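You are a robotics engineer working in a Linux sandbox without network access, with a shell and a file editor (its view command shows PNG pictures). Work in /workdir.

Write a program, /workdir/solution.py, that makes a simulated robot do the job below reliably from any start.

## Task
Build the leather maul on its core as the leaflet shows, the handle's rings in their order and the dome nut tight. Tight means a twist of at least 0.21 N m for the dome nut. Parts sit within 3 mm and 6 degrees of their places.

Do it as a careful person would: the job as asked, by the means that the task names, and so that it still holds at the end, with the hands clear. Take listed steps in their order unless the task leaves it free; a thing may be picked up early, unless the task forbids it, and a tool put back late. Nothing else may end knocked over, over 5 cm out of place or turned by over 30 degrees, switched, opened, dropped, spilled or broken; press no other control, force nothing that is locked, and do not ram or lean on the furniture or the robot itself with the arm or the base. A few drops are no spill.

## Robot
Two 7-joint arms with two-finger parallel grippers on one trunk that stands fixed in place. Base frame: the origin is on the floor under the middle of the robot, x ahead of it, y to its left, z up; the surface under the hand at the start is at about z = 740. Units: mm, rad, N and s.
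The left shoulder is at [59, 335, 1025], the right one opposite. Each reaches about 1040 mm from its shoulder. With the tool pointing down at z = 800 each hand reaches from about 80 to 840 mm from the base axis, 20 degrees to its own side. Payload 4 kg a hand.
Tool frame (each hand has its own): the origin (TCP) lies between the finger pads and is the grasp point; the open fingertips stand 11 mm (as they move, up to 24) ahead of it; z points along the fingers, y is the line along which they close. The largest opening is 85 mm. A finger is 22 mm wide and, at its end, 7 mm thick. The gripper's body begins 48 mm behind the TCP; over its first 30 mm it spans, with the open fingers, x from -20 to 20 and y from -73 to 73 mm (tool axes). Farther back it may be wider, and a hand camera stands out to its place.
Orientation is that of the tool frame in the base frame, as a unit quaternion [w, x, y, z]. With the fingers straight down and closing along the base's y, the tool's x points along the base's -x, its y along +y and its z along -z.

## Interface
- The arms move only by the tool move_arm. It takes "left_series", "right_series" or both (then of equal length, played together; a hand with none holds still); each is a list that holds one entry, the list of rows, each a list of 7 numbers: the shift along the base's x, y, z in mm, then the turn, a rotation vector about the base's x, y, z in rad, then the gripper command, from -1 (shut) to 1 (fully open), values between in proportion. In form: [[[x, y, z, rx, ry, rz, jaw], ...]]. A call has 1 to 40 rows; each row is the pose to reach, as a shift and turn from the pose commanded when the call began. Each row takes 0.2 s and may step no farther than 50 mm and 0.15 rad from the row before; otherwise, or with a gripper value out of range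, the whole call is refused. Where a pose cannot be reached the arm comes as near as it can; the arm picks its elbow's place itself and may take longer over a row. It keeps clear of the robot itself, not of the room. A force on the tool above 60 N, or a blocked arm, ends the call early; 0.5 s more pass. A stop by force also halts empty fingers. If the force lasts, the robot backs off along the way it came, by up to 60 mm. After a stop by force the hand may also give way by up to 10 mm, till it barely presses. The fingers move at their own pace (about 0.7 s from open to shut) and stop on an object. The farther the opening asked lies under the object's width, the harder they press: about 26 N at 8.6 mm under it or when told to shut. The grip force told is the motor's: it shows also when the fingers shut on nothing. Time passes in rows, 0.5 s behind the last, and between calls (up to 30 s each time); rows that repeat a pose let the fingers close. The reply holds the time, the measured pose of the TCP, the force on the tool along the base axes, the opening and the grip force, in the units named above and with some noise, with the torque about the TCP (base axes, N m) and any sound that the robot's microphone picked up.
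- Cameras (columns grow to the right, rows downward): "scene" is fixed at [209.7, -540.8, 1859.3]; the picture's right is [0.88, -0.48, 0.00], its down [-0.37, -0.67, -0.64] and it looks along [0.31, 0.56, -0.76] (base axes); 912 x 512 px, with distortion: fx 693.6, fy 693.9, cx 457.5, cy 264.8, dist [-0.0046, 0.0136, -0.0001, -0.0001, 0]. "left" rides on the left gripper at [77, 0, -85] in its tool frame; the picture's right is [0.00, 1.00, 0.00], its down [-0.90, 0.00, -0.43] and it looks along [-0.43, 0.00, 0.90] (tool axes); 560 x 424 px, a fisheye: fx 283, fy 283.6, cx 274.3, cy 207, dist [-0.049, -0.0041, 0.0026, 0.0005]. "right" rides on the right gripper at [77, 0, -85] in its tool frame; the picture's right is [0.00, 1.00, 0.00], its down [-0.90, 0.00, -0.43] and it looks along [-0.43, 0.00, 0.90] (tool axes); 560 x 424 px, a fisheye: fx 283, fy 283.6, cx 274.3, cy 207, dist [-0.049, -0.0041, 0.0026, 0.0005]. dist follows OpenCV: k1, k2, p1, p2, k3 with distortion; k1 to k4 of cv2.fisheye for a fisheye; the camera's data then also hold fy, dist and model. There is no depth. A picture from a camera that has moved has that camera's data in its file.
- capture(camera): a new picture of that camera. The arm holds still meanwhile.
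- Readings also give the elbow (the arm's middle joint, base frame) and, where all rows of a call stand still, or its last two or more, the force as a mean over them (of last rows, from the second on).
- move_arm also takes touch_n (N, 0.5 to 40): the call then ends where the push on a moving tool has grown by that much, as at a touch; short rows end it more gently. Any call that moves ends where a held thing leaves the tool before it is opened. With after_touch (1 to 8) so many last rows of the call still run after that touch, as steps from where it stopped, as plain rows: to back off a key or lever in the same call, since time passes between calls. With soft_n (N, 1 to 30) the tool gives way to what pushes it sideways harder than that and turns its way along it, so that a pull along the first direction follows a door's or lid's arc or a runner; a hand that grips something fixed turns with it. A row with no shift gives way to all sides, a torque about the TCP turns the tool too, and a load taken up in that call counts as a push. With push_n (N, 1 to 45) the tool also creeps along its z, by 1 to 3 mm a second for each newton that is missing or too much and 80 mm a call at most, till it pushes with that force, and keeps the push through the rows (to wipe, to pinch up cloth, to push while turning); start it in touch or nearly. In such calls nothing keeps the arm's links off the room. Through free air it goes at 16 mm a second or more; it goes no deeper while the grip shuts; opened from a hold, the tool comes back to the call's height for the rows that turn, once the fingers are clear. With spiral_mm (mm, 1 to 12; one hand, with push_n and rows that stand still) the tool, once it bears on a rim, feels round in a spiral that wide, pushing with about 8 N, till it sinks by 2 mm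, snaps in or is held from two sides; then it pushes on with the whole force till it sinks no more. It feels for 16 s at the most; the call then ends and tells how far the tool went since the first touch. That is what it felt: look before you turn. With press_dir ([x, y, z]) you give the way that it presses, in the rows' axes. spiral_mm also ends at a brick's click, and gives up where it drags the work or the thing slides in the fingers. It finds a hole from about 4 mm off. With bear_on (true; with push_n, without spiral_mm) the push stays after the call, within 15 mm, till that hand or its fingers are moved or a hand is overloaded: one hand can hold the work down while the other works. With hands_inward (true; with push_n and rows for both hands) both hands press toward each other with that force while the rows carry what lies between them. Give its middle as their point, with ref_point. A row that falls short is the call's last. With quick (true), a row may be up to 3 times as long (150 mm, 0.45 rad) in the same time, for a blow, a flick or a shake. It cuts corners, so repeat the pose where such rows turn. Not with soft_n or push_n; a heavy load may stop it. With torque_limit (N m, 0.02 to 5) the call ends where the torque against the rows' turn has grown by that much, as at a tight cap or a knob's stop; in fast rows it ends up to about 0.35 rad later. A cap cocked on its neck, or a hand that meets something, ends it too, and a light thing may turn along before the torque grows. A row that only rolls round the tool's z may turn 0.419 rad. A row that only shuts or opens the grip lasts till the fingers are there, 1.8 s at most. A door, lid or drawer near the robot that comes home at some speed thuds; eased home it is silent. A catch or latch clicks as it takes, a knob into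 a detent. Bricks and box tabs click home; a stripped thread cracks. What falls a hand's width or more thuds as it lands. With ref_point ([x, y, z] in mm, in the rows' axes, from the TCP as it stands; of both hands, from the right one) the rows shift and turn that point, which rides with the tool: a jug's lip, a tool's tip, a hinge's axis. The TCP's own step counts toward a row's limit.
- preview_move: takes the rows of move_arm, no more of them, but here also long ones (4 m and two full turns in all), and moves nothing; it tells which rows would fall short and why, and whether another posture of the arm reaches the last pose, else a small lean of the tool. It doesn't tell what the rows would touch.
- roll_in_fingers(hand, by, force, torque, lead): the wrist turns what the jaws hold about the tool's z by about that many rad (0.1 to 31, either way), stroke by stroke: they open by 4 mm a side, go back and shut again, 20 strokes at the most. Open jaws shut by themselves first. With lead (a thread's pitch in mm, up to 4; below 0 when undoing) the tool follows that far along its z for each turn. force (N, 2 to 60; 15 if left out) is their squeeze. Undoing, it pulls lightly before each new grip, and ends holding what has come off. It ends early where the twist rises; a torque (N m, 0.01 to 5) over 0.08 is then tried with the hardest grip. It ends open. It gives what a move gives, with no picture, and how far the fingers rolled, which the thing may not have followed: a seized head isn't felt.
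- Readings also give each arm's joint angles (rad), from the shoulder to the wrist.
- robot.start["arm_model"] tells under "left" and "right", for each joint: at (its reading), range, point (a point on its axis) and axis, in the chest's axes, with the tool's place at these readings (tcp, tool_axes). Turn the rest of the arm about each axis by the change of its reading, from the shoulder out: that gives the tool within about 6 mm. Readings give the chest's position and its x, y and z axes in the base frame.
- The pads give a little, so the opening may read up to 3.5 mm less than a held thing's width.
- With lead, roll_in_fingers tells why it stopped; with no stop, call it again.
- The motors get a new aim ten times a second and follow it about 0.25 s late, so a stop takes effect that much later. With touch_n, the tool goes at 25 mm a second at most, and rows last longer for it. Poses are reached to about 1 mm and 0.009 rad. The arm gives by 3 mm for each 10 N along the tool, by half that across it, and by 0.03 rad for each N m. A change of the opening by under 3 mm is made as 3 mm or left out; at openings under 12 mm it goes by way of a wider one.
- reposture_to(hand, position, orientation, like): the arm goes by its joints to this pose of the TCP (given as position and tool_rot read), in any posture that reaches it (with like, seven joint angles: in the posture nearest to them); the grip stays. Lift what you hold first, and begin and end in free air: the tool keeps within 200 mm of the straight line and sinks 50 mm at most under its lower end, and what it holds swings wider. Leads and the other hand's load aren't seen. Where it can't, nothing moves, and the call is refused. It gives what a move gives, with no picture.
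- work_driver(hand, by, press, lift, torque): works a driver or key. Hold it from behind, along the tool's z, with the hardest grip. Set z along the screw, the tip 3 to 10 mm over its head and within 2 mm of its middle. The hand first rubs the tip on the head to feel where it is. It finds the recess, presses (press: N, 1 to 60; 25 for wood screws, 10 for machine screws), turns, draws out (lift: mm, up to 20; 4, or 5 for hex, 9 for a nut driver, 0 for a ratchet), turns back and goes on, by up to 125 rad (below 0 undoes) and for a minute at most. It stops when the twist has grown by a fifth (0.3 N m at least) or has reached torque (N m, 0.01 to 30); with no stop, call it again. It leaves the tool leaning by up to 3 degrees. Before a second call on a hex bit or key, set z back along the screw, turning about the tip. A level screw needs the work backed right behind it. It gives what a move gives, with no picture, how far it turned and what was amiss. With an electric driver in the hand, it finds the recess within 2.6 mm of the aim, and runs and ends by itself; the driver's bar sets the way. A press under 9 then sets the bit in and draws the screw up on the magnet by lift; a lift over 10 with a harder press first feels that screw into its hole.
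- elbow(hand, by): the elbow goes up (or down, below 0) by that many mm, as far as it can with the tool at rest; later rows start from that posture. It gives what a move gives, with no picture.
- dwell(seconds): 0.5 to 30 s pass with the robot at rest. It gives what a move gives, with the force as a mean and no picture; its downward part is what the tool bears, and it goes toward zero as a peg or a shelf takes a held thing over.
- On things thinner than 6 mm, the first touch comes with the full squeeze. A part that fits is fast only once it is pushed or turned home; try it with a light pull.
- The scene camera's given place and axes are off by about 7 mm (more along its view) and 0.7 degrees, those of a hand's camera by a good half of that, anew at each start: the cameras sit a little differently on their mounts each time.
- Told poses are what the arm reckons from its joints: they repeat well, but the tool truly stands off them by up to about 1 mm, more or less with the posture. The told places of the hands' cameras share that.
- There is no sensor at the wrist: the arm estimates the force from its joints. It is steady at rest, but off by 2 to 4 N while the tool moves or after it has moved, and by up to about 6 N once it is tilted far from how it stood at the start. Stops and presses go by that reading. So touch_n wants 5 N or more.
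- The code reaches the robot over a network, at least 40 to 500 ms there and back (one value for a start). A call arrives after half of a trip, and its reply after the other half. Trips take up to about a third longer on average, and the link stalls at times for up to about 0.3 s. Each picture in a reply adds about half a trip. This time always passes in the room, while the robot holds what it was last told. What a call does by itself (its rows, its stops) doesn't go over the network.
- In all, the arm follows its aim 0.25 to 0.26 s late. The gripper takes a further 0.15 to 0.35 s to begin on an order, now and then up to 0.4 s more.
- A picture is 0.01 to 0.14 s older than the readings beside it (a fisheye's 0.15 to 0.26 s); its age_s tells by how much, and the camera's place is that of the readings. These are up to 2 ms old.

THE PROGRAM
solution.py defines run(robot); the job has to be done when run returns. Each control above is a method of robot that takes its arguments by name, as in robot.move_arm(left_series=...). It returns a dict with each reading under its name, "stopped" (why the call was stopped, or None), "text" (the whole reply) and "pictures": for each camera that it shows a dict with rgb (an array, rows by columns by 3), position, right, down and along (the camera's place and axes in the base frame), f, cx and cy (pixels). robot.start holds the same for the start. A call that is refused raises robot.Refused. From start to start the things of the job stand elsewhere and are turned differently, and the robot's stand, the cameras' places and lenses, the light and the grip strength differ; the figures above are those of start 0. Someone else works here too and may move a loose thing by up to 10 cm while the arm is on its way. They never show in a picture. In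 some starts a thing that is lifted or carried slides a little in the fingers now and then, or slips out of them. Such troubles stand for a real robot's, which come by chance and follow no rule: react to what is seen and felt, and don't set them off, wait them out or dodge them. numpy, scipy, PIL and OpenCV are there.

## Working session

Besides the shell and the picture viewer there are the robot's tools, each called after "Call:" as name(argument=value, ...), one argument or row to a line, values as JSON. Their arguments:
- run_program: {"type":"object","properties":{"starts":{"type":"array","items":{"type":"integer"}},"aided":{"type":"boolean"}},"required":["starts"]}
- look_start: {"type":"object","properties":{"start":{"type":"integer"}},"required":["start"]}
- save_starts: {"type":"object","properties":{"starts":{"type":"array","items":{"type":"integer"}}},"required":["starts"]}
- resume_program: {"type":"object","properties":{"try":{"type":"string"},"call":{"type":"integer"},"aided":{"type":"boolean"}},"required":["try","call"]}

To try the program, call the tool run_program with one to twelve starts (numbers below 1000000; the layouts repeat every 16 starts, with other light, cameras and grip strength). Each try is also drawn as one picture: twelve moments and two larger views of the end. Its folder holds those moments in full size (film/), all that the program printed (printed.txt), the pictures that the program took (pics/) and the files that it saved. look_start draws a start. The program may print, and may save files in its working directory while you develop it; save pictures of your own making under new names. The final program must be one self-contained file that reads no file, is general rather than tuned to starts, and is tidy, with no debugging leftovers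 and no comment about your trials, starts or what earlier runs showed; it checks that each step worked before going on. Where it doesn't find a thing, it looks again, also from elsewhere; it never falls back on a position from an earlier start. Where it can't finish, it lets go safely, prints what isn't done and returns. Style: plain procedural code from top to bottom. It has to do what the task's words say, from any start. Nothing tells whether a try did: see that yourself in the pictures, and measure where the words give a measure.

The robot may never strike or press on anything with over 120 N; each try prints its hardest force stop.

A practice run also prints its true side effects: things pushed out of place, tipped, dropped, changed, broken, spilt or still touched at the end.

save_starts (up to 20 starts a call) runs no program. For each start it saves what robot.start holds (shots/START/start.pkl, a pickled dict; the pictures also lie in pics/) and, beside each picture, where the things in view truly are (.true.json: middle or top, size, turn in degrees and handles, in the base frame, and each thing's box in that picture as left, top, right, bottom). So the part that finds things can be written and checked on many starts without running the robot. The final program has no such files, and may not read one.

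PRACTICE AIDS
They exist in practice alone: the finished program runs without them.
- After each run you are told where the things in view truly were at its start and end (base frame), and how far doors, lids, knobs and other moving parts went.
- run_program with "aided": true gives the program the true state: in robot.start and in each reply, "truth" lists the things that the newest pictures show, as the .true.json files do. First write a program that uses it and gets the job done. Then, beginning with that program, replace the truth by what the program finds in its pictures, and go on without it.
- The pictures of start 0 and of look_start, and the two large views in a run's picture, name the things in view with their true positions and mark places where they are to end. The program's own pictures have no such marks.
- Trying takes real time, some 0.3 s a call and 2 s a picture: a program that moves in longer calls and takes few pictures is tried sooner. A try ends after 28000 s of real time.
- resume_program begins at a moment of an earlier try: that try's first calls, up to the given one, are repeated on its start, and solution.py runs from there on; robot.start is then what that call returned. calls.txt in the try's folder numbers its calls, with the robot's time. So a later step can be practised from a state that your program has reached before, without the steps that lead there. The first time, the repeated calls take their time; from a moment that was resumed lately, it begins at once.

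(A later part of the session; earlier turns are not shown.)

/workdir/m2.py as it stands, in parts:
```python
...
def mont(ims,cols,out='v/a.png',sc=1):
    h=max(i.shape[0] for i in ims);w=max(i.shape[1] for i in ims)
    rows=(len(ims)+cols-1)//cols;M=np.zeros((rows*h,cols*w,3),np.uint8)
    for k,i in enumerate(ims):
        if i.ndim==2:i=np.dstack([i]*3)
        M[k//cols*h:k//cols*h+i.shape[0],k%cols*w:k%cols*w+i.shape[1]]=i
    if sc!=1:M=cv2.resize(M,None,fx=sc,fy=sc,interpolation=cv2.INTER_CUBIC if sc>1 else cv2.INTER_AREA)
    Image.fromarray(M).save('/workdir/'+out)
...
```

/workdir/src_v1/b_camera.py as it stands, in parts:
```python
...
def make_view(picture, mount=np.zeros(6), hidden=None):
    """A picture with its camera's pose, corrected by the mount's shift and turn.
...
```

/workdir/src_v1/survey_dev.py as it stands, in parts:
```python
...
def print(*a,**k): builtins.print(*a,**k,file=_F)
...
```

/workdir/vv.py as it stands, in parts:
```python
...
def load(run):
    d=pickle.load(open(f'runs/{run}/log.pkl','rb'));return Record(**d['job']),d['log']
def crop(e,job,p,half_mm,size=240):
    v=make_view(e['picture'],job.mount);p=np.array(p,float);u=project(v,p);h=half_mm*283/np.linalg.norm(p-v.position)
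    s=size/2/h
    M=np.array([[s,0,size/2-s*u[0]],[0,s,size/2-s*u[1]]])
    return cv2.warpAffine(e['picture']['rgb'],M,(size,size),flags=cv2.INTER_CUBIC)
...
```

```bash
cd /workdir && cat src/e_plan.py src/f_work.py
```

```text
# ---------------------------------------------------------------- planning a grasp

def open_gap(kind):
    return 2 * SIZE[kind][0] + 16


def grip_on(part, heading, lean):
    """A part's middle and axis in the tool frame, when it is taken with this heading and lean."""
    radius, height = SIZE[part.kind]
    axes, reach = tool_axes(0, lean), fingertip_reach(2 * radius)
    if part.axis[2] > 0.5:
        # The pads' lower corners close just behind the part's widest place.
        side = -1 if lean < 0 else 1
        ahead = side * np.interp(abs(lean), [0, LEAN, 50], [11, 3.5, 3])
        over = height / 2 - GRIP_HEIGHT.get(part.kind, 1.0)
        middle = [-11 * side, 0, reach] + np.array([ahead, 0, over]) @ axes
    else:
        middle = np.array([0, 0, reach - radius / 2])
    axis = np.round([part.axis @ direction(heading), 0, part.axis[2]]) @ axes
    return Record(kind=part.kind, lean=lean, middle=middle, axis=axis)


def rest_pose(job, grip, place, heading, lean):
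    """The pose in which a gripped part, or else the fingertips, just reach the bench at a place."""
    radius, height = SIZE[grip.kind]
    axes = tool_axes(heading, lean)
    middle, upright = axes @ grip.middle, min(abs(axes[2] @ grip.axis), 1)
    under_part = height / 2 * upright + radius * np.sqrt(1 - upright ** 2) - middle[2]
    under_fingers = abs(axes[2]) @ [11, 0, fingertip_reach(2 * radius)] + 1
    return np.array([*(place - middle)[:2], job.top + max(under_part, under_fingers), heading, lean])


def grasp_pose(job, part, heading, lean):
    return rest_pose(job, grip_on(part, heading, lean), part.place, heading, lean)


def hand_room(job, poses, gap, spare=None):
    """The least room round the hand on the last stretch down to each of the poses."""
    hand = hand_spheres(gap)
    centres = poses[:, None, :3] + hand[:, :3] @ tool_axes(poses[:, 3], poses[:, 4]).transpose(0, 2, 1)
    return np.min([clearance(job, centres + up * UP, hand[:, 3], spare)
                   for up in np.linspace(0, HOVER, 7)], axis=0)


def plan_reach(job, poses, part):
    """The best of these poses at a part, and the route to the hover over it; or None."""
    arm, gap = job.arm, open_gap(part.kind)
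    room = hand_room(job, poses, gap, part)
    wrists = poses[:, :3] - WRIST_TO_TCP * tool_axes(poses[:, 3], poses[:, 4])[..., 2]
    span = np.linalg.norm(wrists - arm.points[1], axis=1)
    stretch = np.maximum(abs(span - 560) - 100, 0)
    liked = outward(arm, part.place) + 20 + 50 * np.sin(2 * job.mishaps)
    merit = np.minimum(room, 14) - abs(poses[:, 3] - liked) / 20 - stretch / 8
    for index in np.argsort(-merit):
        if room[index] > 2 and 365 < span[index] < 735:
            route = find_route(job, raised(poses[index], HOVER), poses[index], gap, part)
            if route is not None:
                return poses[index], route
    return None


def headings_at(job, part):
    """The headings with which a part can be taken: any, or along its axis if it lies on its side."""
    way = outward(job.arm, part.place)
    if abs(part.axis[2]) > 0.5:
        return way + np.arange(-160, 161, 10)
    along = np.degrees(np.arctan2(part.axis[1], part.axis[0]))
    return way + (along + np.array([0, 180, -10, 170, 10, 190]) - way + 180) % 360 - 180


def plan_grasp(job, part, leans):
    """A grasp with the first of these leans that allows one, or None."""
    for lean in leans:
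        poses = [grasp_pose(job, part, heading, lean) for heading in headings_at(job, part)]
        plan = plan_reach(job, np.array(poses), part)
        if plan:
            return plan
    return None


def righting_lean(grip):
    """The lean in which to set down a part that was taken tipped over, or None if none will do."""
    flat = SIZE[grip.kind][1] < SIZE[grip.kind][0]
    for lean in (min(grip.lean + 90, 55), max(grip.lean - 90, -35)):
        rising = tool_axes(0, lean)[2] @ grip.axis > min(tool_axes(0, grip.lean)[2] @ grip.axis, 0)
        if abs(lean - grip.lean) >= (45 if flat else 65) and (rising or grip.kind != "nut"):
            return lean
    return None


def plan_righting(job, part):
    """A grasp of a tipped part from which the wrist can stand it up, or None."""
    for lean in (0, -10, -20, 10, 30, -30, 40, 50):
        poses = [grasp_pose(job, part, heading, lean) for heading in headings_at(job, part)
                 if righting_lean(grip_on(part, heading, lean)) is not None]
        plan = plan_reach(job, np.array(poses), part) if poses else None
        if plan:
            return plan
    return None


def go_and_look(job, point, height, turns=(20, 50, -10, 80, -40, 110, -70), lean=LEAN):
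    """Bring the camera over a point, with the first of these turns that can be had."""
    for turn in turns:
        heading = outward(job.arm, point) + turn
        camera = np.array([*point[:2], job.top + height])
        route = find_route(job, np.array([*camera - tool_axes(heading, lean) @ CAMERA, heading, lean]))
        if route is not None:
            travel(job, route)
            return True
    return False


# ---------------------------------------------------------------- looking round

def look(job):
    arm = job.arm
    view = make_view(job.robot.capture(camera=arm.hand)["pictures"][arm.hand], job.mount)
    view.hidden = hand_shadow(view, arm.position, arm.rotation, arm.opening)
    return view


def look_round(job, stations, **how):
    """Pictures from over these places (back, left, camera height), shifted after each mishap."""
    shift = 40 * direction(100 * job.mishaps) * (job.mishaps > 0)
    views = []
    for back, left, height in np.array(stations) + shift:
        if go_and_look(job, bench_point(job, back, left), height, **how):
            views.append(look(job))
            tend_elbow(job)
    return views


def still_needed(job, kind):
    return ORDER[len(job.built):].count(kind)


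def loose(job, kind):
    return [part for part in job.parts if part.kind == kind]


def list_parts(job, views):
    """Note the loose parts that the pictures show, as many of each kind as there should be."""
    spots = [spot for view in views for spot in spot_parts(job, view, bench_point(job, 0, 0), 290)]
    job.parts = []
    for part in gather(spots):
        if len(loose(job, part.kind)) < still_needed(job, part.kind):
            job.parts.append(part)


def survey(job):
    job.arm.gap = 85.0
    list_parts(job, look_round(job, STATIONS))


def find_workplace(job):
    """Find the mat, and with it roughly the core.  Gives both arms, the nearer one first."""
    robot = job.robot
    arms = [make_arm(robot.start, hand) for hand in ("left", "right")]
    views = [make_view(picture) for picture in robot.start["pictures"].values()]
    for _ in range(3):
        middle, heading, _ = find_mat(views, (500, 0), 700, np.arange(-90, 90, 3), 8)
        middle, job.heading, share = find_mat(views, middle, 30, heading + np.arange(-4, 4.1, 0.5), 3)
        if share > 0.3:
            job.core = (middle - MAT_MIDDLE * direction(job.heading))[:2]
            return sorted(arms, key=lambda arm: np.linalg.norm(arm.points[0, :2] - job.core))
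        for arm in arms:
            move(job, arm.pose + [-30, 0, 40, 0, 0], arm=arm)
            move(job, [*arm.pose[:3], outward(arm, arm.position), arm.pose[4] + 10], arm=arm)
        views += [make_view(robot.capture(camera=name)["pictures"][name])
                  for name in robot.start["pictures"]]
    raise Trouble("the maul's mat is not to be seen")


def get_ready(job):
    """Calibrate the hand's camera, and find the core, the leaflet and the parts."""
    views = look_round(job, STATIONS)
    views += look_round(job, [(70, 0, 350)], turns=(0, 20), lean=0)
    views += look_round(job, [(0, 70, 350)], turns=(90, 70), lean=0)
    views += look_round(job, [(0, -60, 350)], turns=(-60, -40), lean=0)
    views += look_round(job, [(0, 40, 370), (0, -40, 370)])
    if len(views) < 3:
        raise Mishap("the hand does not get over the mat")
    mat = flat_grid(bench_point(job, MAT_MIDDLE, 0), job.heading, (150, 190), 4, job.top)
    job.mat_colour = np.median(np.vstack([rgb[seen] for rgb, seen in
                                          (colours_at(view, mat) for view in views)]), axis=0)
    job.leaflet = find_leaflet(job, views)
    fit_mount(job, views)
    views = [make_view(view.picture, job.mount, view.hidden) for view in views]
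    job.leaflet = find_leaflet(job, views)
    list_parts(job, views)
    job.way = choose_way(job)
    job.tip = find_tip(job)


def choose_way(job):
    """The hand's heading at the core: the one that leaves the joints the most room."""
    arm, best = job.arm, []
    for turn in (20, 40, 0, 60, -20, 80):
        heading = outward(arm, job.core) + turn
        high, low = (np.array([*bench_point(job, 0, 0, up), heading, LEAN]) for up in (310, 105))
        _, margin, _ = rehearse(job, arm, high, upright_posture(arm, high), low[None, None], arm.gap)
        best.append((min(margin[0], 0.25), -len(best), heading))
    return max(best)[2]


def find_tip(job):
    """The middle of the core's tip, from four sides, as the hand sees it when it works there."""
    tip = bench_point(job, 0, 0, TIP_HEIGHT)
    found = []
    for side in range(4):
        camera = tip + 28 * direction(job.way + 90 * side) + 148 * UP
        go_to(job, np.array([*camera - tool_axes(job.way, LEAN) @ CAMERA, job.way, LEAN]))
        centre, fit = find_disc(look(job), tip, TIP_RADIUS, 4)
        NOTE('tip', side, centre - tip, fit)
        if fit > 0.4:
            found.append(centre)
    if len(found) < 2:
        raise Mishap("the core's tip is not to be seen")
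    return np.mean(found, axis=0)


# ---------------------------------------------------------------- picking up and putting down

def working_lean(kind):
    return 0.0 if kind == "nut" else LEAN


def holds(job, kind):
    return -4.5 < job.arm.opening - 2 * SIZE[kind][0] < 2


def check_hold(job):
    if not holds(job, job.held.kind):
        raise Mishap(f"the {job.held.kind} part has slipped")


def forget_held(job):
    job.arm.load, job.held = NO_LOAD, None


def let_go(job):
    work_fingers(job, max(open_gap(job.held.kind), job.arm.opening + 8))
    forget_held(job)


def sight_part(job, part):
    """Look at a part from close by.  False if it is no longer where it was."""
    view, there = look(job), False
    if part.axis[2] < 0.5:
        return sight_tipped(job, part, view)
    for spot in spot_parts(job, view, part.place, 80):
        if spot.kind == part.kind and np.linalg.norm((spot.place - part.place)[:2]) < 10:
            part.place, there = spot.place, True
        elif spot.fit > 0.6 and all(np.linalg.norm((spot.place - other.place)[:2]) > 15
                                    for other in job.parts):
            job.parts.append(make_part(spot.kind, spot.place))
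    return there


def grasp(job, part, plan):
    """Pick a part up to the hover height."""
    arm, (pose, route) = job.arm, plan
    arm.gap = open_gap(part.kind)
    travel(job, route)
    if not sight_part(job, part):
        raise Mishap(f"the {part.kind} part is not where it was")
    grip = grip_on(part, *pose[3:])
    pose = rest_pose(job, grip, part.place, *pose[3:])
    if hand_room(job, pose[None], arm.gap, part)[0] < 0:
        raise Mishap(f"there is no room for the fingers round the {part.kind} part")
    move(job, raised(pose, HOVER - 15), step=15)
    move(job, pose, step=5, touch_n=10)
    if arm.position[2] > pose[2] + 3:
        raise Mishap(f"the fingers did not get down round the {part.kind} part")
    work_fingers(job, 0)
    if not holds(job, part.kind):
        work_fingers(job, max(open_gap(part.kind), arm.opening + 8))
        raise Mishap(f"the fingers missed the {part.kind} part")
    grip.middle = grip.middle + (pose[2] - arm.position[2]) * arm.rotation[2]
    radius, height = SIZE[part.kind]
    arm.load = np.array([[*grip.middle + along * height * grip.axis, radius + 3]
                         for along in (-0.3, 0, 0.3)])
    job.parts, job.held = [other for other in job.parts if other is not part], grip
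    move(job, raised(pose, HOVER), step=15)
    check_hold(job)


def free_place(job, lean):
    """Where to set the held part down so that the hand can take it again as it needs to."""
    kind = job.held.kind
    places = np.array([bench_point(job, back, left) for back in range(-180, 120, 30)
                       for left in range(-180, 181, 30) if np.hypot(back, left) > 115])
    room = [min([np.linalg.norm((place - part.place)[:2]) for part in job.parts] + [90])
            for place in places]
    reach = np.linalg.norm((places - job.arm.points[0])[:, :2], axis=1)
    way = np.linalg.norm((places - job.arm.position)[:, :2], axis=1)
    for index in np.argsort(abs(reach - 560) / 5 + way / 20 - room)[:20]:
        part = make_part(kind, places[index])
        poses = [rest_pose(job, job.held, part.place, heading, lean)
                 for heading in headings_at(job, part)]
        plan = plan_reach(job, np.array(poses), part)
        if plan and plan_grasp(job, part, [working_lean(kind)]):
            return part, plan
    raise Mishap("there is no free place on the mat")


def put_down(job, lean=None):
    """Set the held part on a free place of the mat."""
    part, (pose, route) = free_place(job, job.held.lean if lean is None else lean)
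    travel(job, route)
    move(job, raised(pose, 25), step=10, touch_n=10)
    move(job, raised(pose, -1), step=3, touch_n=7)
    still_held = job.arm.opening > 5
    let_go(job)
    move(job, raised(pose, HOVER), step=15)
    if not still_held:
        raise Mishap(f"the {part.kind} part has slipped")
    part.reachable = True
    job.parts.append(part)


def stand_up_tipped(job):
    """Stand up the parts that have tipped over, a quarter turn at a time."""
    for _ in range(4):
        plans = ((part, plan_righting(job, part)) for part in job.parts if part.axis[2] < 0.5)
        part, plan = next(((part, plan) for part, plan in plans if plan), (None, None))
        if not plan:
            return
        grasp(job, part, plan)
        put_down(job, righting_lean(job.held))
        survey(job)


def pick_up(job, kind):
    for leans in ([working_lean(kind)], OTHER_LEANS):
        for part in loose(job, kind):
            plan = part.axis[2] > 0.5 and plan_grasp(job, part, leans)
            if plan:
                return grasp(job, part, plan)
    raise Mishap(f"the {kind} part is " + ("out of reach" if loose(job, kind) else "not to be seen"))


def fetch(job, kind):
    """Get a part of this kind into the hand, with the lean that its fitting needs."""
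    for _ in range(3):
        pick_up(job, kind)
        if job.held.lean == working_lean(kind):
            return
        put_down(job)
    raise Mishap(f"the {kind} part cannot be taken the right way")


def clear_round_core(job):
    """Move aside the parts that the growing stack would put out of the hand's reach."""
    finished = Record(**vars(job) | {"built": ORDER[:-1]})
    for part in list(job.parts):
        near = np.linalg.norm(part.place[:2] - job.core) < 115
        if near and part.axis[2] > 0.5 and not part.reachable and part.kind != "head":
            finished.parts = job.parts
            part.reachable = bool(plan_grasp(finished, part, [working_lean(part.kind)] + OTHER_LEANS))
            plan = None if part.reachable else plan_grasp(job, part, [LEAN] + OTHER_LEANS)
            if plan:
                grasp(job, part, plan)
                put_down(job)


# ---------------------------------------------------------------- threading a part on

def seat(job):
    """The height of the top of the stack."""
    return job.top + FLANGE_HEIGHT + sum(SIZE[kind][1] for kind in job.built)


def held_foot(job):
    """Where the middle of the held part's underside is."""
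    return job.arm.position + job.arm.rotation @ job.held.middle - SIZE[job.held.kind][1] / 2 * UP


def foot_pose(job, point):
    """The pose at the core that brings the held part's underside to a point."""
    grip = job.held
    middle = point + SIZE[grip.kind][1] / 2 * UP
    return np.array([*middle - tool_axes(job.way, grip.lean) @ grip.middle, job.way, grip.lean])


def measure_in_hand(job):
    """See by its outline and its hole where the held part sits between the fingers."""
    kind, view = job.held.kind, look(job)
    view.hidden = None
    guess = held_foot(job) + RIM_HEIGHT[kind] * UP
    found = [find_disc(view, guess, SIZE[kind][0], 8)]
    if kind != "nut":
        centre, fit = found[0]
        found.append(find_disc(view, *((centre, HOLE_RADIUS, 3) if fit > 0.4 else (guess, HOLE_RADIUS, 8))))
    weights = [max(fit - 0.35, 0) ** 2 for _, fit in found]
    NOTE('in hand', kind, *[(np.array([direction(job.way), direction(job.way + 90)]) @ (c - guess), round(float(f), 2)) for c, f in found])
    if sum(weights):
        centre = np.average([centre for centre, _ in found], axis=0, weights=weights)
        job.held.middle = job.held.middle + (centre - guess) @ job.arm.rotation


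def bring_over_tip(job):
    """Bring the held part's hole just over the core's tip."""
    go_to(job, foot_pose(job, job.tip + 14 * UP - 60 * direction(job.way)))
    check_hold(job)
    measure_in_hand(job)
    move(job, foot_pose(job, job.tip + 14 * UP), step=15)
    move(job, raised(job.arm.pose, -4) + [*(job.tip - held_foot(job))[:2], 0, 0, 0], step=4)
    NOTE('aim error', held_foot(job) - job.tip)
    check_hold(job)


def lower(job, height, step, touch):
    """Lower the held part's underside to a height.  False if it bears on something before."""
    move(job, raised(job.arm.pose, height - held_foot(job)[2]), step=step, touch_n=touch)
    NOTE('lowered to', held_foot(job) - job.tip, 'wanted', height - job.tip[2], 'gap', job.arm.opening)
    return held_foot(job)[2] < height + 2


def feel_for_hole(job):
    arm = job.arm
    if arm.opening > 5:
        send(job, arm, [[0, 0, 0, 0, 0, 0, jaw(arm.gap)]] * 2, push_n=8, spiral_mm=4,
             press_dir=[0, 0, -1])
        adopt_reading(arm)
    NOTE('after spiral', held_foot(job) - job.tip, 'gap', job.arm.opening)


def on_stack(job, kind, held_to_the_end):
    """Whether the part that was let go now tops the stack; in doubt, the bench is looked over."""
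    top = np.array([*job.tip[:2], seat(job) + SIZE[kind][1]])
    shown = mismatch(job, look(job), top, SIZE[kind][0] + 0.3)[kind] < 8
    NOTE('on stack', shown, held_to_the_end)
    if shown and held_to_the_end:
        return True
    survey(job)
    return (shown or held_to_the_end) and len(loose(job, kind)) < still_needed(job, kind)


def thread_on(job):
    """Lead the held part over the thread and down the core to its seat, and let go."""
    arm, kind = job.arm, job.held.kind
    past = job.tip[2] - THREAD_LENGTH - 10
    for _ in range(3):
        if held_foot(job)[2] > past + 2 and not lower(job, past, 1.5, 7):
            feel_for_hole(job)
    if held_foot(job)[2] > past + 4 and arm.opening > 5:
        raise Mishap(f"the {kind} part does not go on the core")
    lowest = max(seat(job), job.tip[2] - BRACKET_CLEAR + (held_foot(job) - arm.position)[2])
    for _ in range(2):
        if held_foot(job)[2] > lowest + 2.5 and arm.opening > 5:
            lower(job, lowest + 0.5, 5, 12)
    held_to_the_end = holds(job, kind)
    let_go(job)
    move(job, raised(arm.pose, job.tip[2] + 45 - arm.pose[2]), step=25)
    if not on_stack(job, kind, held_to_the_end):
        raise Mishap(f"the {kind} part is not on the stack")
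```

```bash
cd /workdir && cat src/g_nut.py src/z_dev.py; cat exp/base.py exp/e6.py; cat vv.py rp.py gr.py; ls runs
```

```text
# ---------------------------------------------------------------- the nut

def roll(job, by, torque):
    """Turn the nut stroke by stroke.  True if the twist rose to this torque."""
    arm = job.arm
    reply = job.robot.roll_in_fingers(hand=arm.hand, by=by, torque=torque,
                                      lead=float(np.sign(by) * THREAD_PITCH))
    take_reading(arm, reply)
    adopt_posture(arm)
    arm.gap = arm.opening
    return "twist" in (reply["stopped"] or "")


def feel_nut(job):
    """Feel how high the dome stands over its place, and put the open fingers round the nut."""
    arm, height = job.arm, SIZE["nut"][1]
    high = np.array([*arm.pose[:2], job.tip[2] + height + 35, arm.pose[3], 0])
    move(job, high, step=15)
    work_fingers(job, 0)
    move(job, raised(high, -40), step=1.5, touch_n=6)
    top = arm.position[2] - fingertip_reach(0)
    move(job, high, step=15)
    work_fingers(job, open_gap("nut"))
    NOTE('dome top', top, 'over place', top - height - seat(job))
    if top < seat(job) + height - 4:
        raise Mishap("the nut is not on the core")
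    grip = top - height + GRIP_HEIGHT["nut"] + fingertip_reach(2 * SIZE["nut"][0])
    move(job, [*high[:2], grip, *high[3:]], step=4, touch_n=10)
    return top - height - seat(job)


def screw_on(job):
    """Set the held nut on the thread, run it down to the pommel and tighten it."""
    if abs(job.held.middle[0]) > 4:
        raise Mishap("the nut sits askew in the fingers")
    lower(job, job.tip[2] - 12, 1, 6)
    if held_foot(job)[2] > job.tip[2] - 2.5:
        feel_for_hole(job)
    check_hold(job)
    if np.linalg.norm((held_foot(job) - job.tip)[:2]) > 3:
        raise Mishap("the nut does not go on the thread")
    forget_held(job)
    for _ in range(3):
        for _ in range(4):
            if roll(job, 12, 0.1):
                break
        if feel_nut(job) < 2.5:
            break
    else:
        raise Trouble("the nut does not run down to the pommel")
    if not any(roll(job, 1, twist) for twist in TWISTS):
        raise Trouble("the nut is on, but the pads slip before it is tight")


# ---------------------------------------------------------------- the whole job

def fit(job, kind):
    stand_up_tipped(job)
    clear_round_core(job)
    fetch(job, kind)
    bring_over_tip(job)
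    if kind == "nut":
        screw_on(job)
    else:
        thread_on(job)
    job.built.append(kind)


def get_clear(job):
    """Lift the hand away from whatever it is at, and set down what it still holds."""
    arm = job.arm
    if job.held and arm.opening < 5:
        forget_held(job)
    height = arm.position[2] + 50
    if np.linalg.norm(arm.position[:2] - job.core) < 45:
        height = job.top + TIP_HEIGHT + (90 if job.held else 70)
    if arm.position[2] < min(height, job.top + 330):
        move(job, raised(arm.pose, height - arm.pose[2]), step=10)
    tend_elbow(job, 15)
    if job.held:
        put_down(job)


def persist(job, step, *details):
    """Do a step; after a mishap get clear, look over the bench and do it again."""
    for attempt in range(ATTEMPTS):
        try:
            if attempt:
                get_clear(job)
                if job.tip is not None:
                    survey(job)
            return step(job, *details)
        except (Mishap, job.robot.Refused) as mishap:
            job.mishaps += 1
            reason = str(mishap)
            NOTE('MISHAP', reason)
    raise Trouble(reason)


def withdraw(job):
    """Leave the hand empty and clear of the work."""
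    for _ in range(3):
        try:
            get_clear(job)
            go_and_look(job, bench_point(job, -130, 0), 450)
            return
        except (Mishap, job.robot.Refused):
            job.mishaps += 1


def run(robot):
    job = Record(robot=robot, arm=None, idle_arm=([], []), mount=np.zeros(6), top=BENCH_TOP,
                 leaflet=(170.0, 0.0), tip=None, parts=[], built=[], held=None, mishaps=0)
    try:
        job.arm, idle = find_workplace(job)
        park(job, idle)
        unwind(job)
        persist(job, get_ready)
        for kind in ORDER:
            tend_elbow(job)
            persist(job, fit, kind)
        print("The maul is built and its nut is tight.")
    except (Trouble, robot.Refused) as trouble:
        print(f"Not finished: {trouble}.  Still to fit: {', '.join(ORDER[len(job.built):])}.")
    if job.arm:
        withdraw(job)


# ---- dev hooks
import pickle, builtins, traceback, sys, os, time, zlib
np.set_printoptions(precision=2,suppress=True,linewidth=200)
_F=open("dbg.txt","w",buffering=1);LOG=[];REPLIES=[];_J={'wall':(1e3,0),'t0':time.time()}
REPLAY=None
def NOTE(*a): builtins.print('[%d %.0fs]'%(_J.get('n',0),_J.get('t',0)),*[round(x,2) if isinstance(x,float) else x for x in a],file=_F)
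class Spy:
    def __init__(s,r):
        s.r=r;s.start=r.start;s.Refused=r.Refused;s.old=[]
        if REPLAY:
            old=pickle.loads(zlib.decompress(open(REPLAY[0]+'/replies.z','rb').read()));s.start=old[0];s.old=old[1:REPLAY[1]+1]
        REPLIES.append(s.start)
    def __getattr__(s,name):
        def call(**k):
            _J['n']=_J.get('n',0)+1
            if s.old:
                nm,r=s.old.pop(0)
                if nm!=name: raise RuntimeError('replay differs at %d: %s %s'%(_J['n'],nm,name))
            else:
                try: r=getattr(s.r,name)(**k)
                except s.Refused as e: NOTE('REFUSED',name,e);_J['n']-=1;raise
            REPLIES.append((name,r))
            _J['t']=r.get('time',_J.get('t',0));job=_J.get('job')
            if job is None or job.arm is None: return r
            a=job.arm;h=a.hand
            if name=='capture':
                LOG.append(dict(n=_J['n'],tag=[f.name for f in traceback.extract_stack()[-5:-1]],picture=r['pictures'][k['camera']],truth=r.get('truth'),position=a.position,rotation=a.rotation,pose=a.pose,joints=a.joints,gap=a.opening,held=job.held and Record(**vars(job.held)),built=list(job.built)))
                return r
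            c,rad=arm_spheres(a,np.array(r[h+'_joint angles'])[None],a.gap)
            w=(WALL-on_bench(job,c[0])[1]-rad)[-7:].min()
            if w<_J['wall'][0]: _J['wall']=(round(float(w)),_J['n'])
            if r.get('stopped') or 'spiral_mm' in k or name not in('move_arm','reposture_to'):
                NOTE('   ',name,{a:b for a,b in k.items() if 'series' not in a},'|',' '.join(l for l in r['text'].split('\n') if not l.startswith(('left_','right_','time','chest','left joints','right joints')))[:200],'F',r[h+'_contact_force'],'gap',r[h+'_finger_gap'],'z',r[h+'_position'])
            for l in r['text'].split('\n'):
                if 'sound' in l.lower() or 'heard' in l.lower(): NOTE('SOUND',l)
            return r
        return call
def _wrap(name):
    f=globals()[name]
    def g(job,*a,**k):
        _J['job']=job;NOTE('>',name,*[x if isinstance(x,str) else (x.kind,x.place) if hasattr(x,'place') else x[0] if isinstance(x,tuple) else '' for x in a])
        r=f(job,*a,**k)
        if name in('survey','get_ready'): NOTE('parts',[(p.kind,*np.round(p.place[:2]).astype(int).tolist()) for p in job.parts])
        return r
    globals()[name]=g
for _n in ('find_workplace','get_ready','survey','grasp','put_down','screw_on','get_clear'):
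    if _n in globals(): _wrap(_n)
_run=run
def run(robot):
    try: _run(Spy(robot))
    finally:
        job=_J['job'];NOTE('END built',len(job.built),'mishaps',job.mishaps,'wall',_J['wall'],'real s',round(time.time()-_J['t0']))
        pickle.dump(dict(log=LOG,job={k:v for k,v in vars(job).items() if k not in('robot','parts')},parts=[(p.kind,p.place) for p in job.parts]),open('log.pkl','wb'))
        open('replies.z','wb').write(zlib.compress(pickle.dumps(REPLIES),1))

def revive(robot, path):
    d=pickle.load(open(path,'rb'))
    job=Record(robot=robot,**d['job']);job.parts=[Record(kind=k,place=p) for k,p in d['parts']]
    _J['job']=job
    take_reading(job.arm,robot.start)
    return job,d
def show(r,h='left',names=('dome',)):
    NOTE(' | '.join(l for l in r['text'].split('\n') if not l.startswith(('right','chest','left_joint','left_elbow','left joints'))))
    if r.get('truth'): NOTE([ (t.get('name'),t.get('centre'),t.get('yaw'),t.get('tilt')) for t in r['truth'] if any(n in t['name'] for n in names)])
KEYS={'maul head':'head','guard':'guard','black l':'black','red l':'red','beige l':'beige','brown l':'brown','pommel':'pommel','dome':'nut'}
def kind_of(name): return next((v for k,v in KEYS.items() if k in name),None)
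def sight_tipped(job,part,view): return True
def tip_over(job,part,wood=False):
    plan=plan_grasp(job,part,[-32,-25,58])
    if not plan: NOTE('no plan',part.kind);return
    grasp(job,part,plan)
    lean=job.held.lean+90 if job.held.lean<0 else job.held.lean-90
    lean=min(lean,60)
    if wood:
        for pl in wood:
            p=make_part(part.kind,bench_point(job,*pl))
            if min([np.linalg.norm((p.place-q.place)[:2]) for q in job.parts]+[99])<55: continue
            plan=plan_reach(job,np.array([rest_pose(job,job.held,p.place,h,lean) for h in headings_at(job,p)]),p)
            if plan:
                pose,route=plan;travel(job,route);move(job,raised(pose,25),step=10);move(job,raised(pose,-1),step=3,touch_n=7);let_go(job);move(job,raised(pose,HOVER),step=15);job.parts.append(p);break
    if job.held: put_down(job,lean)
    h=job.arm.pose[3];job.parts[-1].axis=direction(h if lean>0 else h+180) if part.axis[2]>.5 else -UP
def _run(robot):
    job = Record(robot=robot, arm=None, idle_arm=([], []), mount=np.zeros(6), top=BENCH_TOP,
                 leaflet=(170.0, 0.0), tip=None, parts=[], built=[], held=None, mishaps=0)
    job.arm, idle = find_workplace(job);park(job, idle);unwind(job);get_ready(job)
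    wood=[(160,l) for l in (0,-70,70,-140,140)]+[(b,250) for b in (100,30,-40)]+[(b,-240) for b in (100,30,-40)]
    rng=np.random.default_rng(int(job.mat_colour.sum()*100))
    seen=set()
    for part in sorted(job.parts,key=lambda p:ORDER.index(p.kind)):
        try:
            onwood=(part.kind in seen) or (ORDER.count(part.kind)==1 and rng.random()<0.3);seen.add(part.kind)
            tip_over(job,part,[wood[i] for i in rng.permutation(len(wood))] if onwood else None);tend_elbow(job)
        except Mishap as m:
            NOTE('MISHAP',m)
            try: get_clear(job)
            except Mishap as m: NOTE('MISHAP2',m);let_go(job)
    job.arm.gap=85
    for k in range(2):
        job.mishaps=k+1;look_round(job,STATIONS)
    T={}
    for e in LOG[-8:]:
        for t in e['truth']:
            if kind_of(t['name']): T[(t['name'],*np.round(np.array(t['centre'])/8))]=t
    job.parts=[make_part(kind_of(t['name']),np.array(t['centre']),direction(0) if 45<t['tilt']<135 else UP) for t in T.values()]
    for t in T.values():
        NOTE('TRUE',t)
        if t['tilt']>20:
            job.arm.gap=open_gap(kind_of(t['name']))
            try:
                if go_and_look(job,np.array(t['centre'])+rng.normal(0,6,3),200,lean=0 if rng.random()<.3 else LEAN): look(job)
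            except Mishap as m: NOTE('MISHAP',m)
import pickle,sys,numpy as np,cv2
from m2 import mont
exec(''.join(open(f'src/{f}.py').read() for f in ('a_head','b_camera','c_arm','d_see','e_plan')))
def load(run):
    d=pickle.load(open(f'runs/{run}/log.pkl','rb'));return Record(**d['job']),d['log']
def crop(e,job,p,half_mm,size=240):
    v=make_view(e['picture'],job.mount);p=np.array(p,float);u=project(v,p);h=half_mm*283/np.linalg.norm(p-v.position)
    s=size/2/h
    M=np.array([[s,0,size/2-s*u[0]],[0,s,size/2-s*u[1]]])
    return cv2.warpAffine(e['picture']['rgb'],M,(size,size),flags=cv2.INTER_CUBIC)
def tr(e,key): return [t for t in e['truth'] if key in t['name']]
import pickle,zlib,sys
def replies(run): return pickle.loads(zlib.decompress(open(f'/workdir/runs/{run}/replies.z','rb').read()))
if __name__=='__main__':
    R=replies(sys.argv[1]);key=sys.argv[4]
    for n in range(int(sys.argv[2]),int(sys.argv[3])+1):
        nm,r=R[n]
        print(n,nm,r.get('time'),r.get('left_position'),r.get('left_finger_gap'),r.get('left_contact_force'),(r.get('stopped') or '')[:60],[(t['centre'],t['tilt'],t['yaw']) for t in r.get('truth',[]) if key in t['name']])
import sys,re,numpy as np
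from rp import replies
from scipy.spatial.transform import Rotation
np.set_printoptions(precision=1,suppress=True,linewidth=200)
KEY={'head':'maul head','guard':'guard','pommel':'pommel','nut':'dome'}
def rel(r,key):
    w,x,y,z=r['left_tool_rot'];R=Rotation.from_quat([x,y,z,w]).as_matrix();p=np.array(r['left_position'])
    ts=[t for t in r.get('truth',[]) if key in t['name']]
    if not ts: return None
    t=min(ts,key=lambda t:np.linalg.norm(t['centre']-p));d=t['centre']-p
    y=R[:,1];h=np.array([-y[1],y[0],0])
    return np.array([d@h,-d@y,d[2]]),t['tilt']
for run in sys.argv[1:]:
    R=replies(run);print('==',run)
    for l in open(f'runs/{run}/dbg.txt'):
        m=re.match(r"\[(\d+) \d+s\] > grasp \('(\w+)'",l)
        if not m: continue
        n,kind=int(m[1]),m[2];key=KEY.get(kind,kind+' leather')
        k=next((k for k in range(n+1,min(n+10,len(R))) if R[k][1].get('left_finger_force',0)>15),None)
        if k is None: continue
        out=[]
        for j in range(k,min(k+6,len(R))):
            r=R[j][1]
            if 'left_position' not in r: break
            x=rel(r,key);out.append('%s t%d g%.1f'%(x[0],x[1],r['left_finger_gap']) if x else '?')
            if r['left_finger_gap']<3: out.append('DROP');break
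        print(k,kind,'F',R[k][1]['left_finger_force'],out[0],'->',*(out[-3:] if 'DROP' in out else out[-1:]))
002_start15
003_start0
004_start0
005_start0
006_start0
007_start0
009_start15
009_start7
010_start11
010_start2
010_start4
010_start7
011_start1
011_start10
011_start12
011_start13
011_start14
011_start15
011_start3
011_start4
011_start5
011_start6
011_start8
011_start9
012_start0
012_start4
013_start0
014_start0
015_start4
016_start4
017_start4
018_start4
019_start1
019_start2
019_start5
019_start6
020_start20
020_start23
020_start25
020_start29
```

```bash
cd /workdir && cat m2.py; grep -h TRUE runs/020_start20/dbg.txt | cut -c1-330; python - <<'E'
from vv import *
for run in ('020_start20','020_start23','020_start25','020_start29'):
    job,L=load(run)
    print(run,len(L),[ (e['n'],e['tag'][-2]) for e in L[-22:]])
E
```

```text
import sys,glob,numpy as np,cv2
from PIL import Image
def mont(ims,cols,out='v/a.png',sc=1):
    h=max(i.shape[0] for i in ims);w=max(i.shape[1] for i in ims)
    rows=(len(ims)+cols-1)//cols;M=np.zeros((rows*h,cols*w,3),np.uint8)
    for k,i in enumerate(ims):
        if i.ndim==2:i=np.dstack([i]*3)
        M[k//cols*h:k//cols*h+i.shape[0],k%cols*w:k%cols*w+i.shape[1]]=i
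    if sc!=1:M=cv2.resize(M,None,fx=sc,fy=sc,interpolation=cv2.INTER_CUBIC if sc>1 else cv2.INTER_AREA)
    Image.fromarray(M).save('/workdir/'+out)
if __name__=='__main__':
    mont([np.array(Image.open(f).convert('RGB')) for f in sys.argv[3:]],int(sys.argv[1]),sc=float(sys.argv[2]))
[126 298s] TRUE {'name': 'nylon maul head', 'centre': [478.0, 129.0, 772.0], 'size': [54.0, 54.0, 64.0], 'yaw': -109.0, 'tilt': 0, 'foot_top_z': [740.0, 804.0]}
[126 298s] TRUE {'name': 'brass guard', 'centre': [747.0, 302.0, 761.0], 'size': [42.0, 42.0, 8.0], 'yaw': -72.0, 'tilt': 90, 'foot_top_z': [731.0, 791.0]}
[128 300s] TRUE {'name': 'black leather ring', 'centre': [748.0, 237.0, 753.0], 'size': [26.0, 26.0, 12.0], 'yaw': -27.0, 'tilt': 90, 'foot_top_z': [737.0, 768.0]}
[130 302s] TRUE {'name': 'red leather ring', 'centre': [692.0, 305.0, 746.0], 'size': [29.0, 29.0, 12.0], 'yaw': -128.0, 'tilt': 0, 'foot_top_z': [740.0, 752.0]}
[130 302s] TRUE {'name': 'beige leather ring', 'centre': [748.0, -3.0, 746.0], 'size': [32.0, 32.0, 12.0], 'yaw': -121.0, 'tilt': 0, 'foot_top_z': [740.0, 752.0]}
[130 302s] TRUE {'name': 'brown leather ring', 'centre': [588.0, 324.0, 746.0], 'size': [35.0, 35.0, 12.0], 'yaw': -111.0, 'tilt': 0, 'foot_top_z': [740.0, 752.0]}
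[130 302s] TRUE {'name': 'brown leather ring', 'centre': [429.0, -56.0, 746.0], 'size': [35.0, 35.0, 12.0], 'yaw': -132.0, 'tilt': 0, 'foot_top_z': [740.0, 752.0]}
[130 302s] TRUE {'name': 'beige leather ring', 'centre': [371.0, 197.0, 746.0], 'size': [32.0, 32.0, 12.0], 'yaw': -126.0, 'tilt': 0, 'foot_top_z': [740.0, 752.0]}
[130 302s] TRUE {'name': 'red leather ring', 'centre': [564.0, 37.0, 746.0], 'size': [29.0, 29.0, 12.0], 'yaw': -4.0, 'tilt': 0, 'foot_top_z': [740.0, 752.0]}
[130 302s] TRUE {'name': 'black leather ring', 'centre': [450.0, 285.0, 746.0], 'size': [26.0, 26.0, 12.0], 'yaw': 63.0, 'tilt': 0, 'foot_top_z': [740.0, 752.0]}
[130 302s] TRUE {'name': 'steel pommel', 'centre': [710.0, 71.0, 746.0], 'size': [36.0, 36.0, 12.0], 'yaw': -110.0, 'tilt': 0, 'foot_top_z': [740.0, 752.0]}
[130 302s] TRUE {'name': 'dome nut', 'centre': [442.0, 15.0, 751.0], 'size': [29.0, 29.0, 22.0], 'yaw': 59.0, 'tilt': 0, 'foot_top_z': [740.0, 762.0]}
020_start20 33 [(34, 'find_tip'), (36, 'find_tip'), (38, 'sight_part'), (43, 'sight_part'), (58, 'sight_part'), (69, 'sight_part'), (75, 'sight_part'), (80, 'sight_part'), (86, 'sight_part'), (94, 'sight_part'), (98, 'sight_part'), (102, 'sight_part'), (107, 'look_round'), (111, 'look_round'), (114, 'look_round'), (118, 'look_round'), (120, 'look_round'), (122, 'look_round'), (124, 'look_round'), (126, 'look_round'), (128, '_run'), (130, '_run')]
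020_start23 37 [(65, 'sight_part'), (72, 'sight_part'), (84, 'sight_part'), (98, 'sight_part'), (114, 'sight_part'), (120, 'sight_part'), (134, 'sight_part'), (147, 'sight_part'), (161, 'look_round'), (164, 'look_round'), (166, 'look_round'), (168, 'look_round'), (170, 'look_round'), (172, 'look_round'), (174, 'look_round'), (176, 'look_round'), (178, '_run'), (180, '_run'), (182, '_run'), (184, '_run'), (188, '_run'), (192, '_run')]
020_start25 43 [(138, 'sight_part'), (152, 'sight_part'), (166, 'sight_part'), (178, 'sight_part'), (192, 'look_round'), (196, 'look_round'), (198, 'look_round'), (201, 'look_round'), (203, 'look_round'), (207, 'look_round'), (209, 'look_round'), (212, 'look_round'), (215, '_run'), (217, '_run'), (221, '_run'), (223, '_run'), (227, '_run'), (231, '_run'), (233, '_run'), (237, '_run'), (241, '_run'), (243, '_run')]
020_start29 42 [(121, 'sight_part'), (136, 'sight_part'), (150, 'sight_part'), (162, 'sight_part'), (175, 'sight_part'), (179, 'look_round'), (181, 'look_round'), (183, 'look_round'), (185, 'look_round'), (187, 'look_round'), (190, 'look_round'), (193, 'look_round'), (196, 'look_round'), (200, '_run'), (203, '_run'), (207, '_run'), (211, '_run'), (215, '_run'), (217, '_run'), (219, '_run'), (223, '_run'), (227, '_run')]
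```

```bash
cd /workdir && python - <<'E'
from vv import *
ims=[]
for run in ('020_start23','020_start25','020_start29'):
    job,L=load(run)
    s=[e for e in L if e['tag'][-2]=='look_round'][-8:]
    ims+=[s[0]['picture']['rgb'],s[2]['picture']['rgb']]
mont(ims,2,sc=1.3)
ims=[]
for run in ('020_start20','020_start23','020_start25','020_start29'):
    job,L=load(run)
    for e in L:
        if e['tag'][-2]=='_run':
            v=make_view(e['picture'],job.mount)
            t=min([t for t in e['truth'] if t['tilt']>20],key=lambda t:np.linalg.norm((t['centre']-v.position)[:2]))
            c=crop(e,job,t['centre'],45,200).copy()
            cv2.putText(c,'%s %d %d'%(t['name'][:6],t['tilt'],t['yaw']),(2,12),0,0.45,(255,255,0),1)
            ims.append(c)
mont(ims,7,out='v/b.png')
E
```

```text
Traceback (most recent call last):
  File "<stdin>", line 14, in <module>
KeyError: 'tilt'
```

View /workdir/v/a.png

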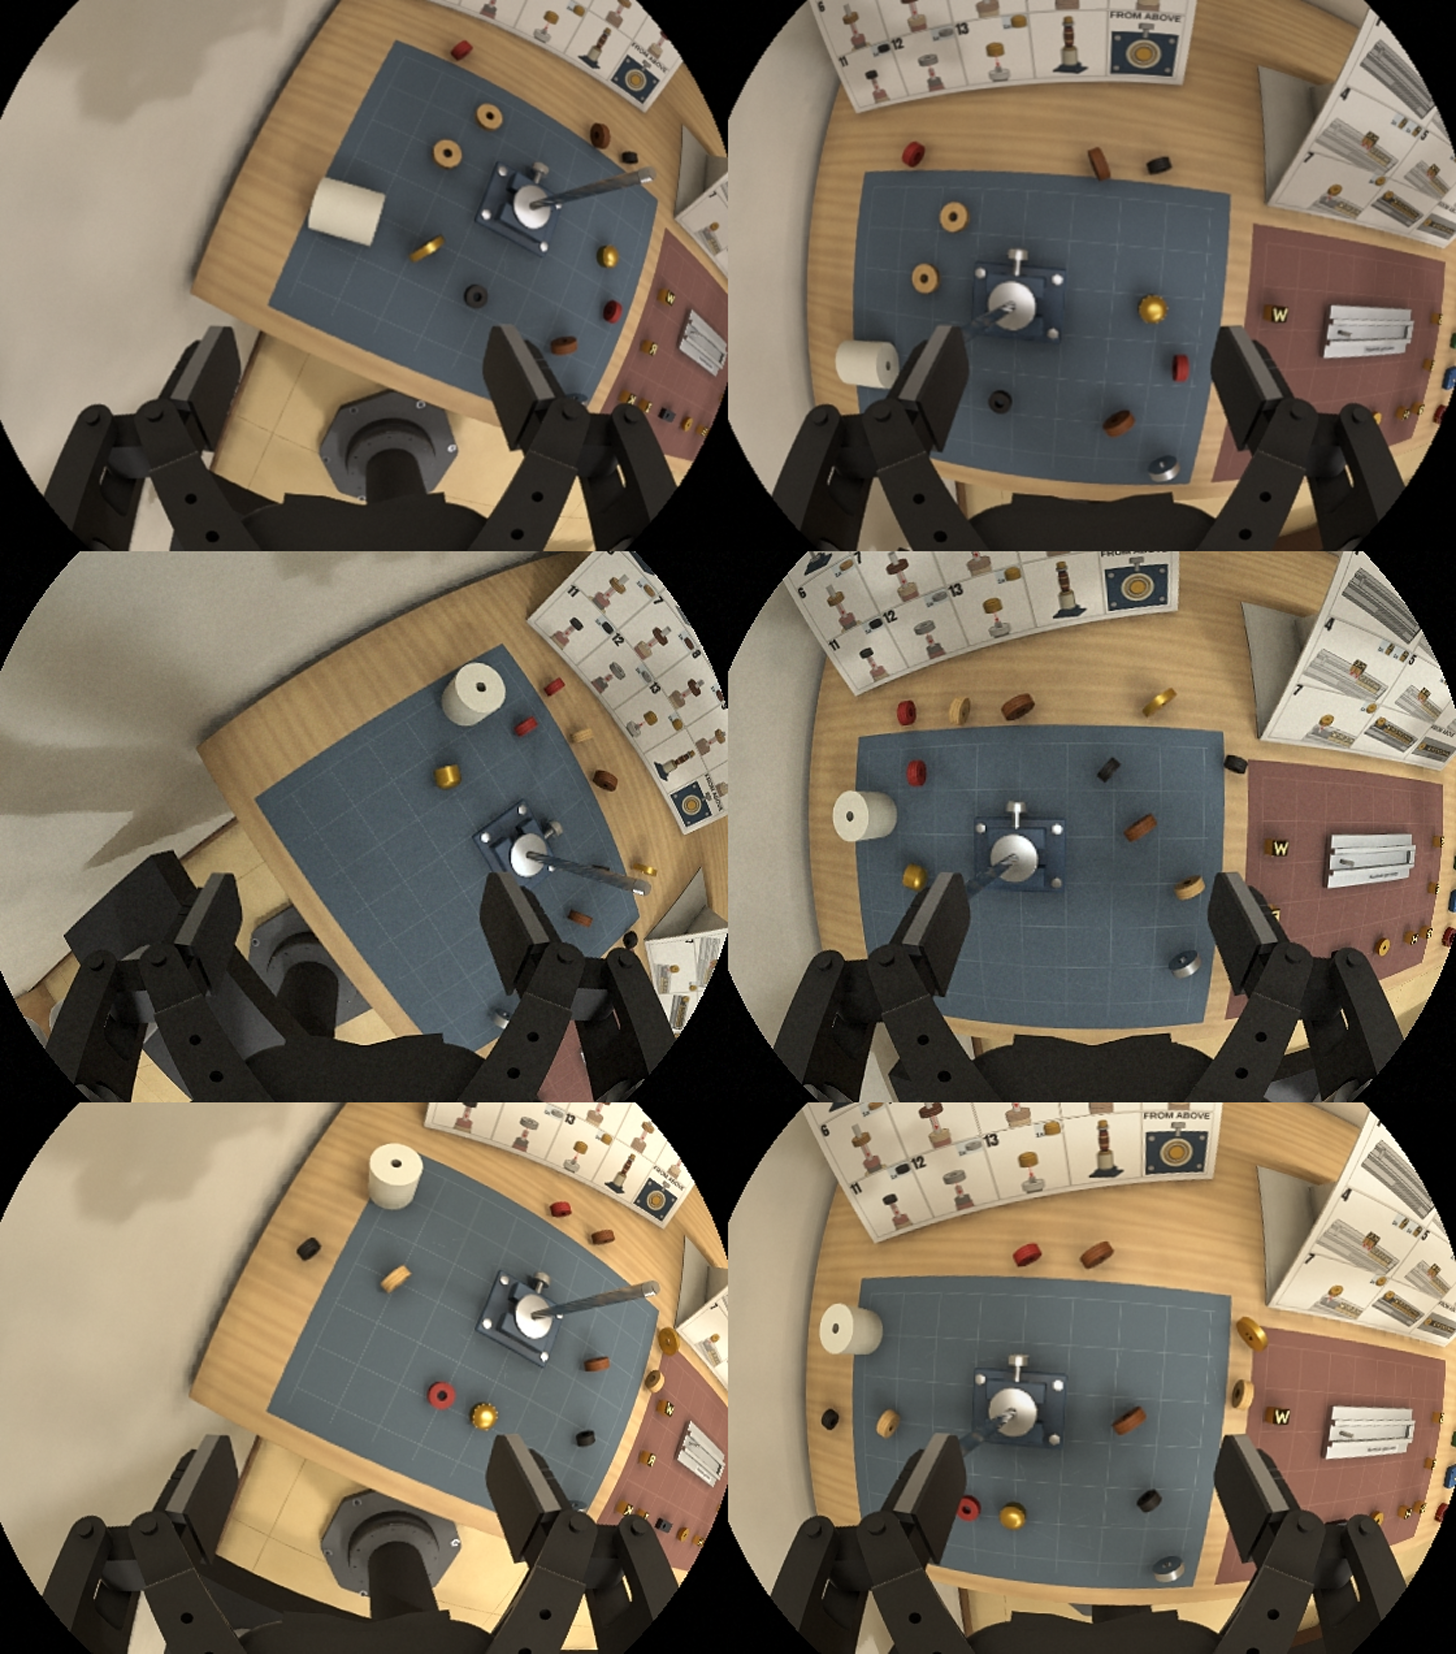

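View /workdir/v/b.png

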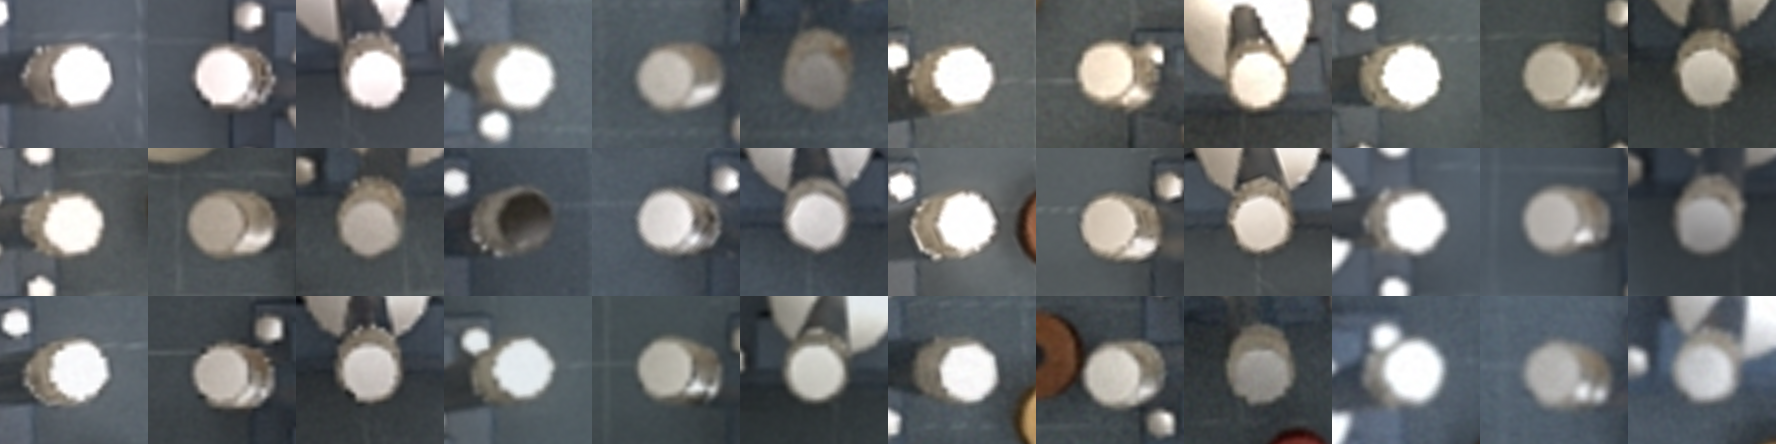

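```bash
cd /workdir && python - <<'E'
from vv import *
ims=[]
for run in ('020_start20','020_start23','020_start25','020_start29'):
    job,L=load(run)
    for e in L:
        if e['tag'][-2]=='_run':
            v=make_view(e['picture'],job.mount)
            t=min([t for t in e['truth'] if t.get('tilt',0)>20],key=lambda t:np.linalg.norm((t['centre']-v.position)[:2]))
            c=crop(e,job,t['centre'],45,200).copy()
            cv2.putText(c,'%s %d %d'%(t['name'][:6],t['tilt'],t['yaw']),(2,12),0,0.45,(255,255,0),1)
            ims.append(c)
mont(ims,7,out='v/b.png')
E
```

```text
(no output)
```

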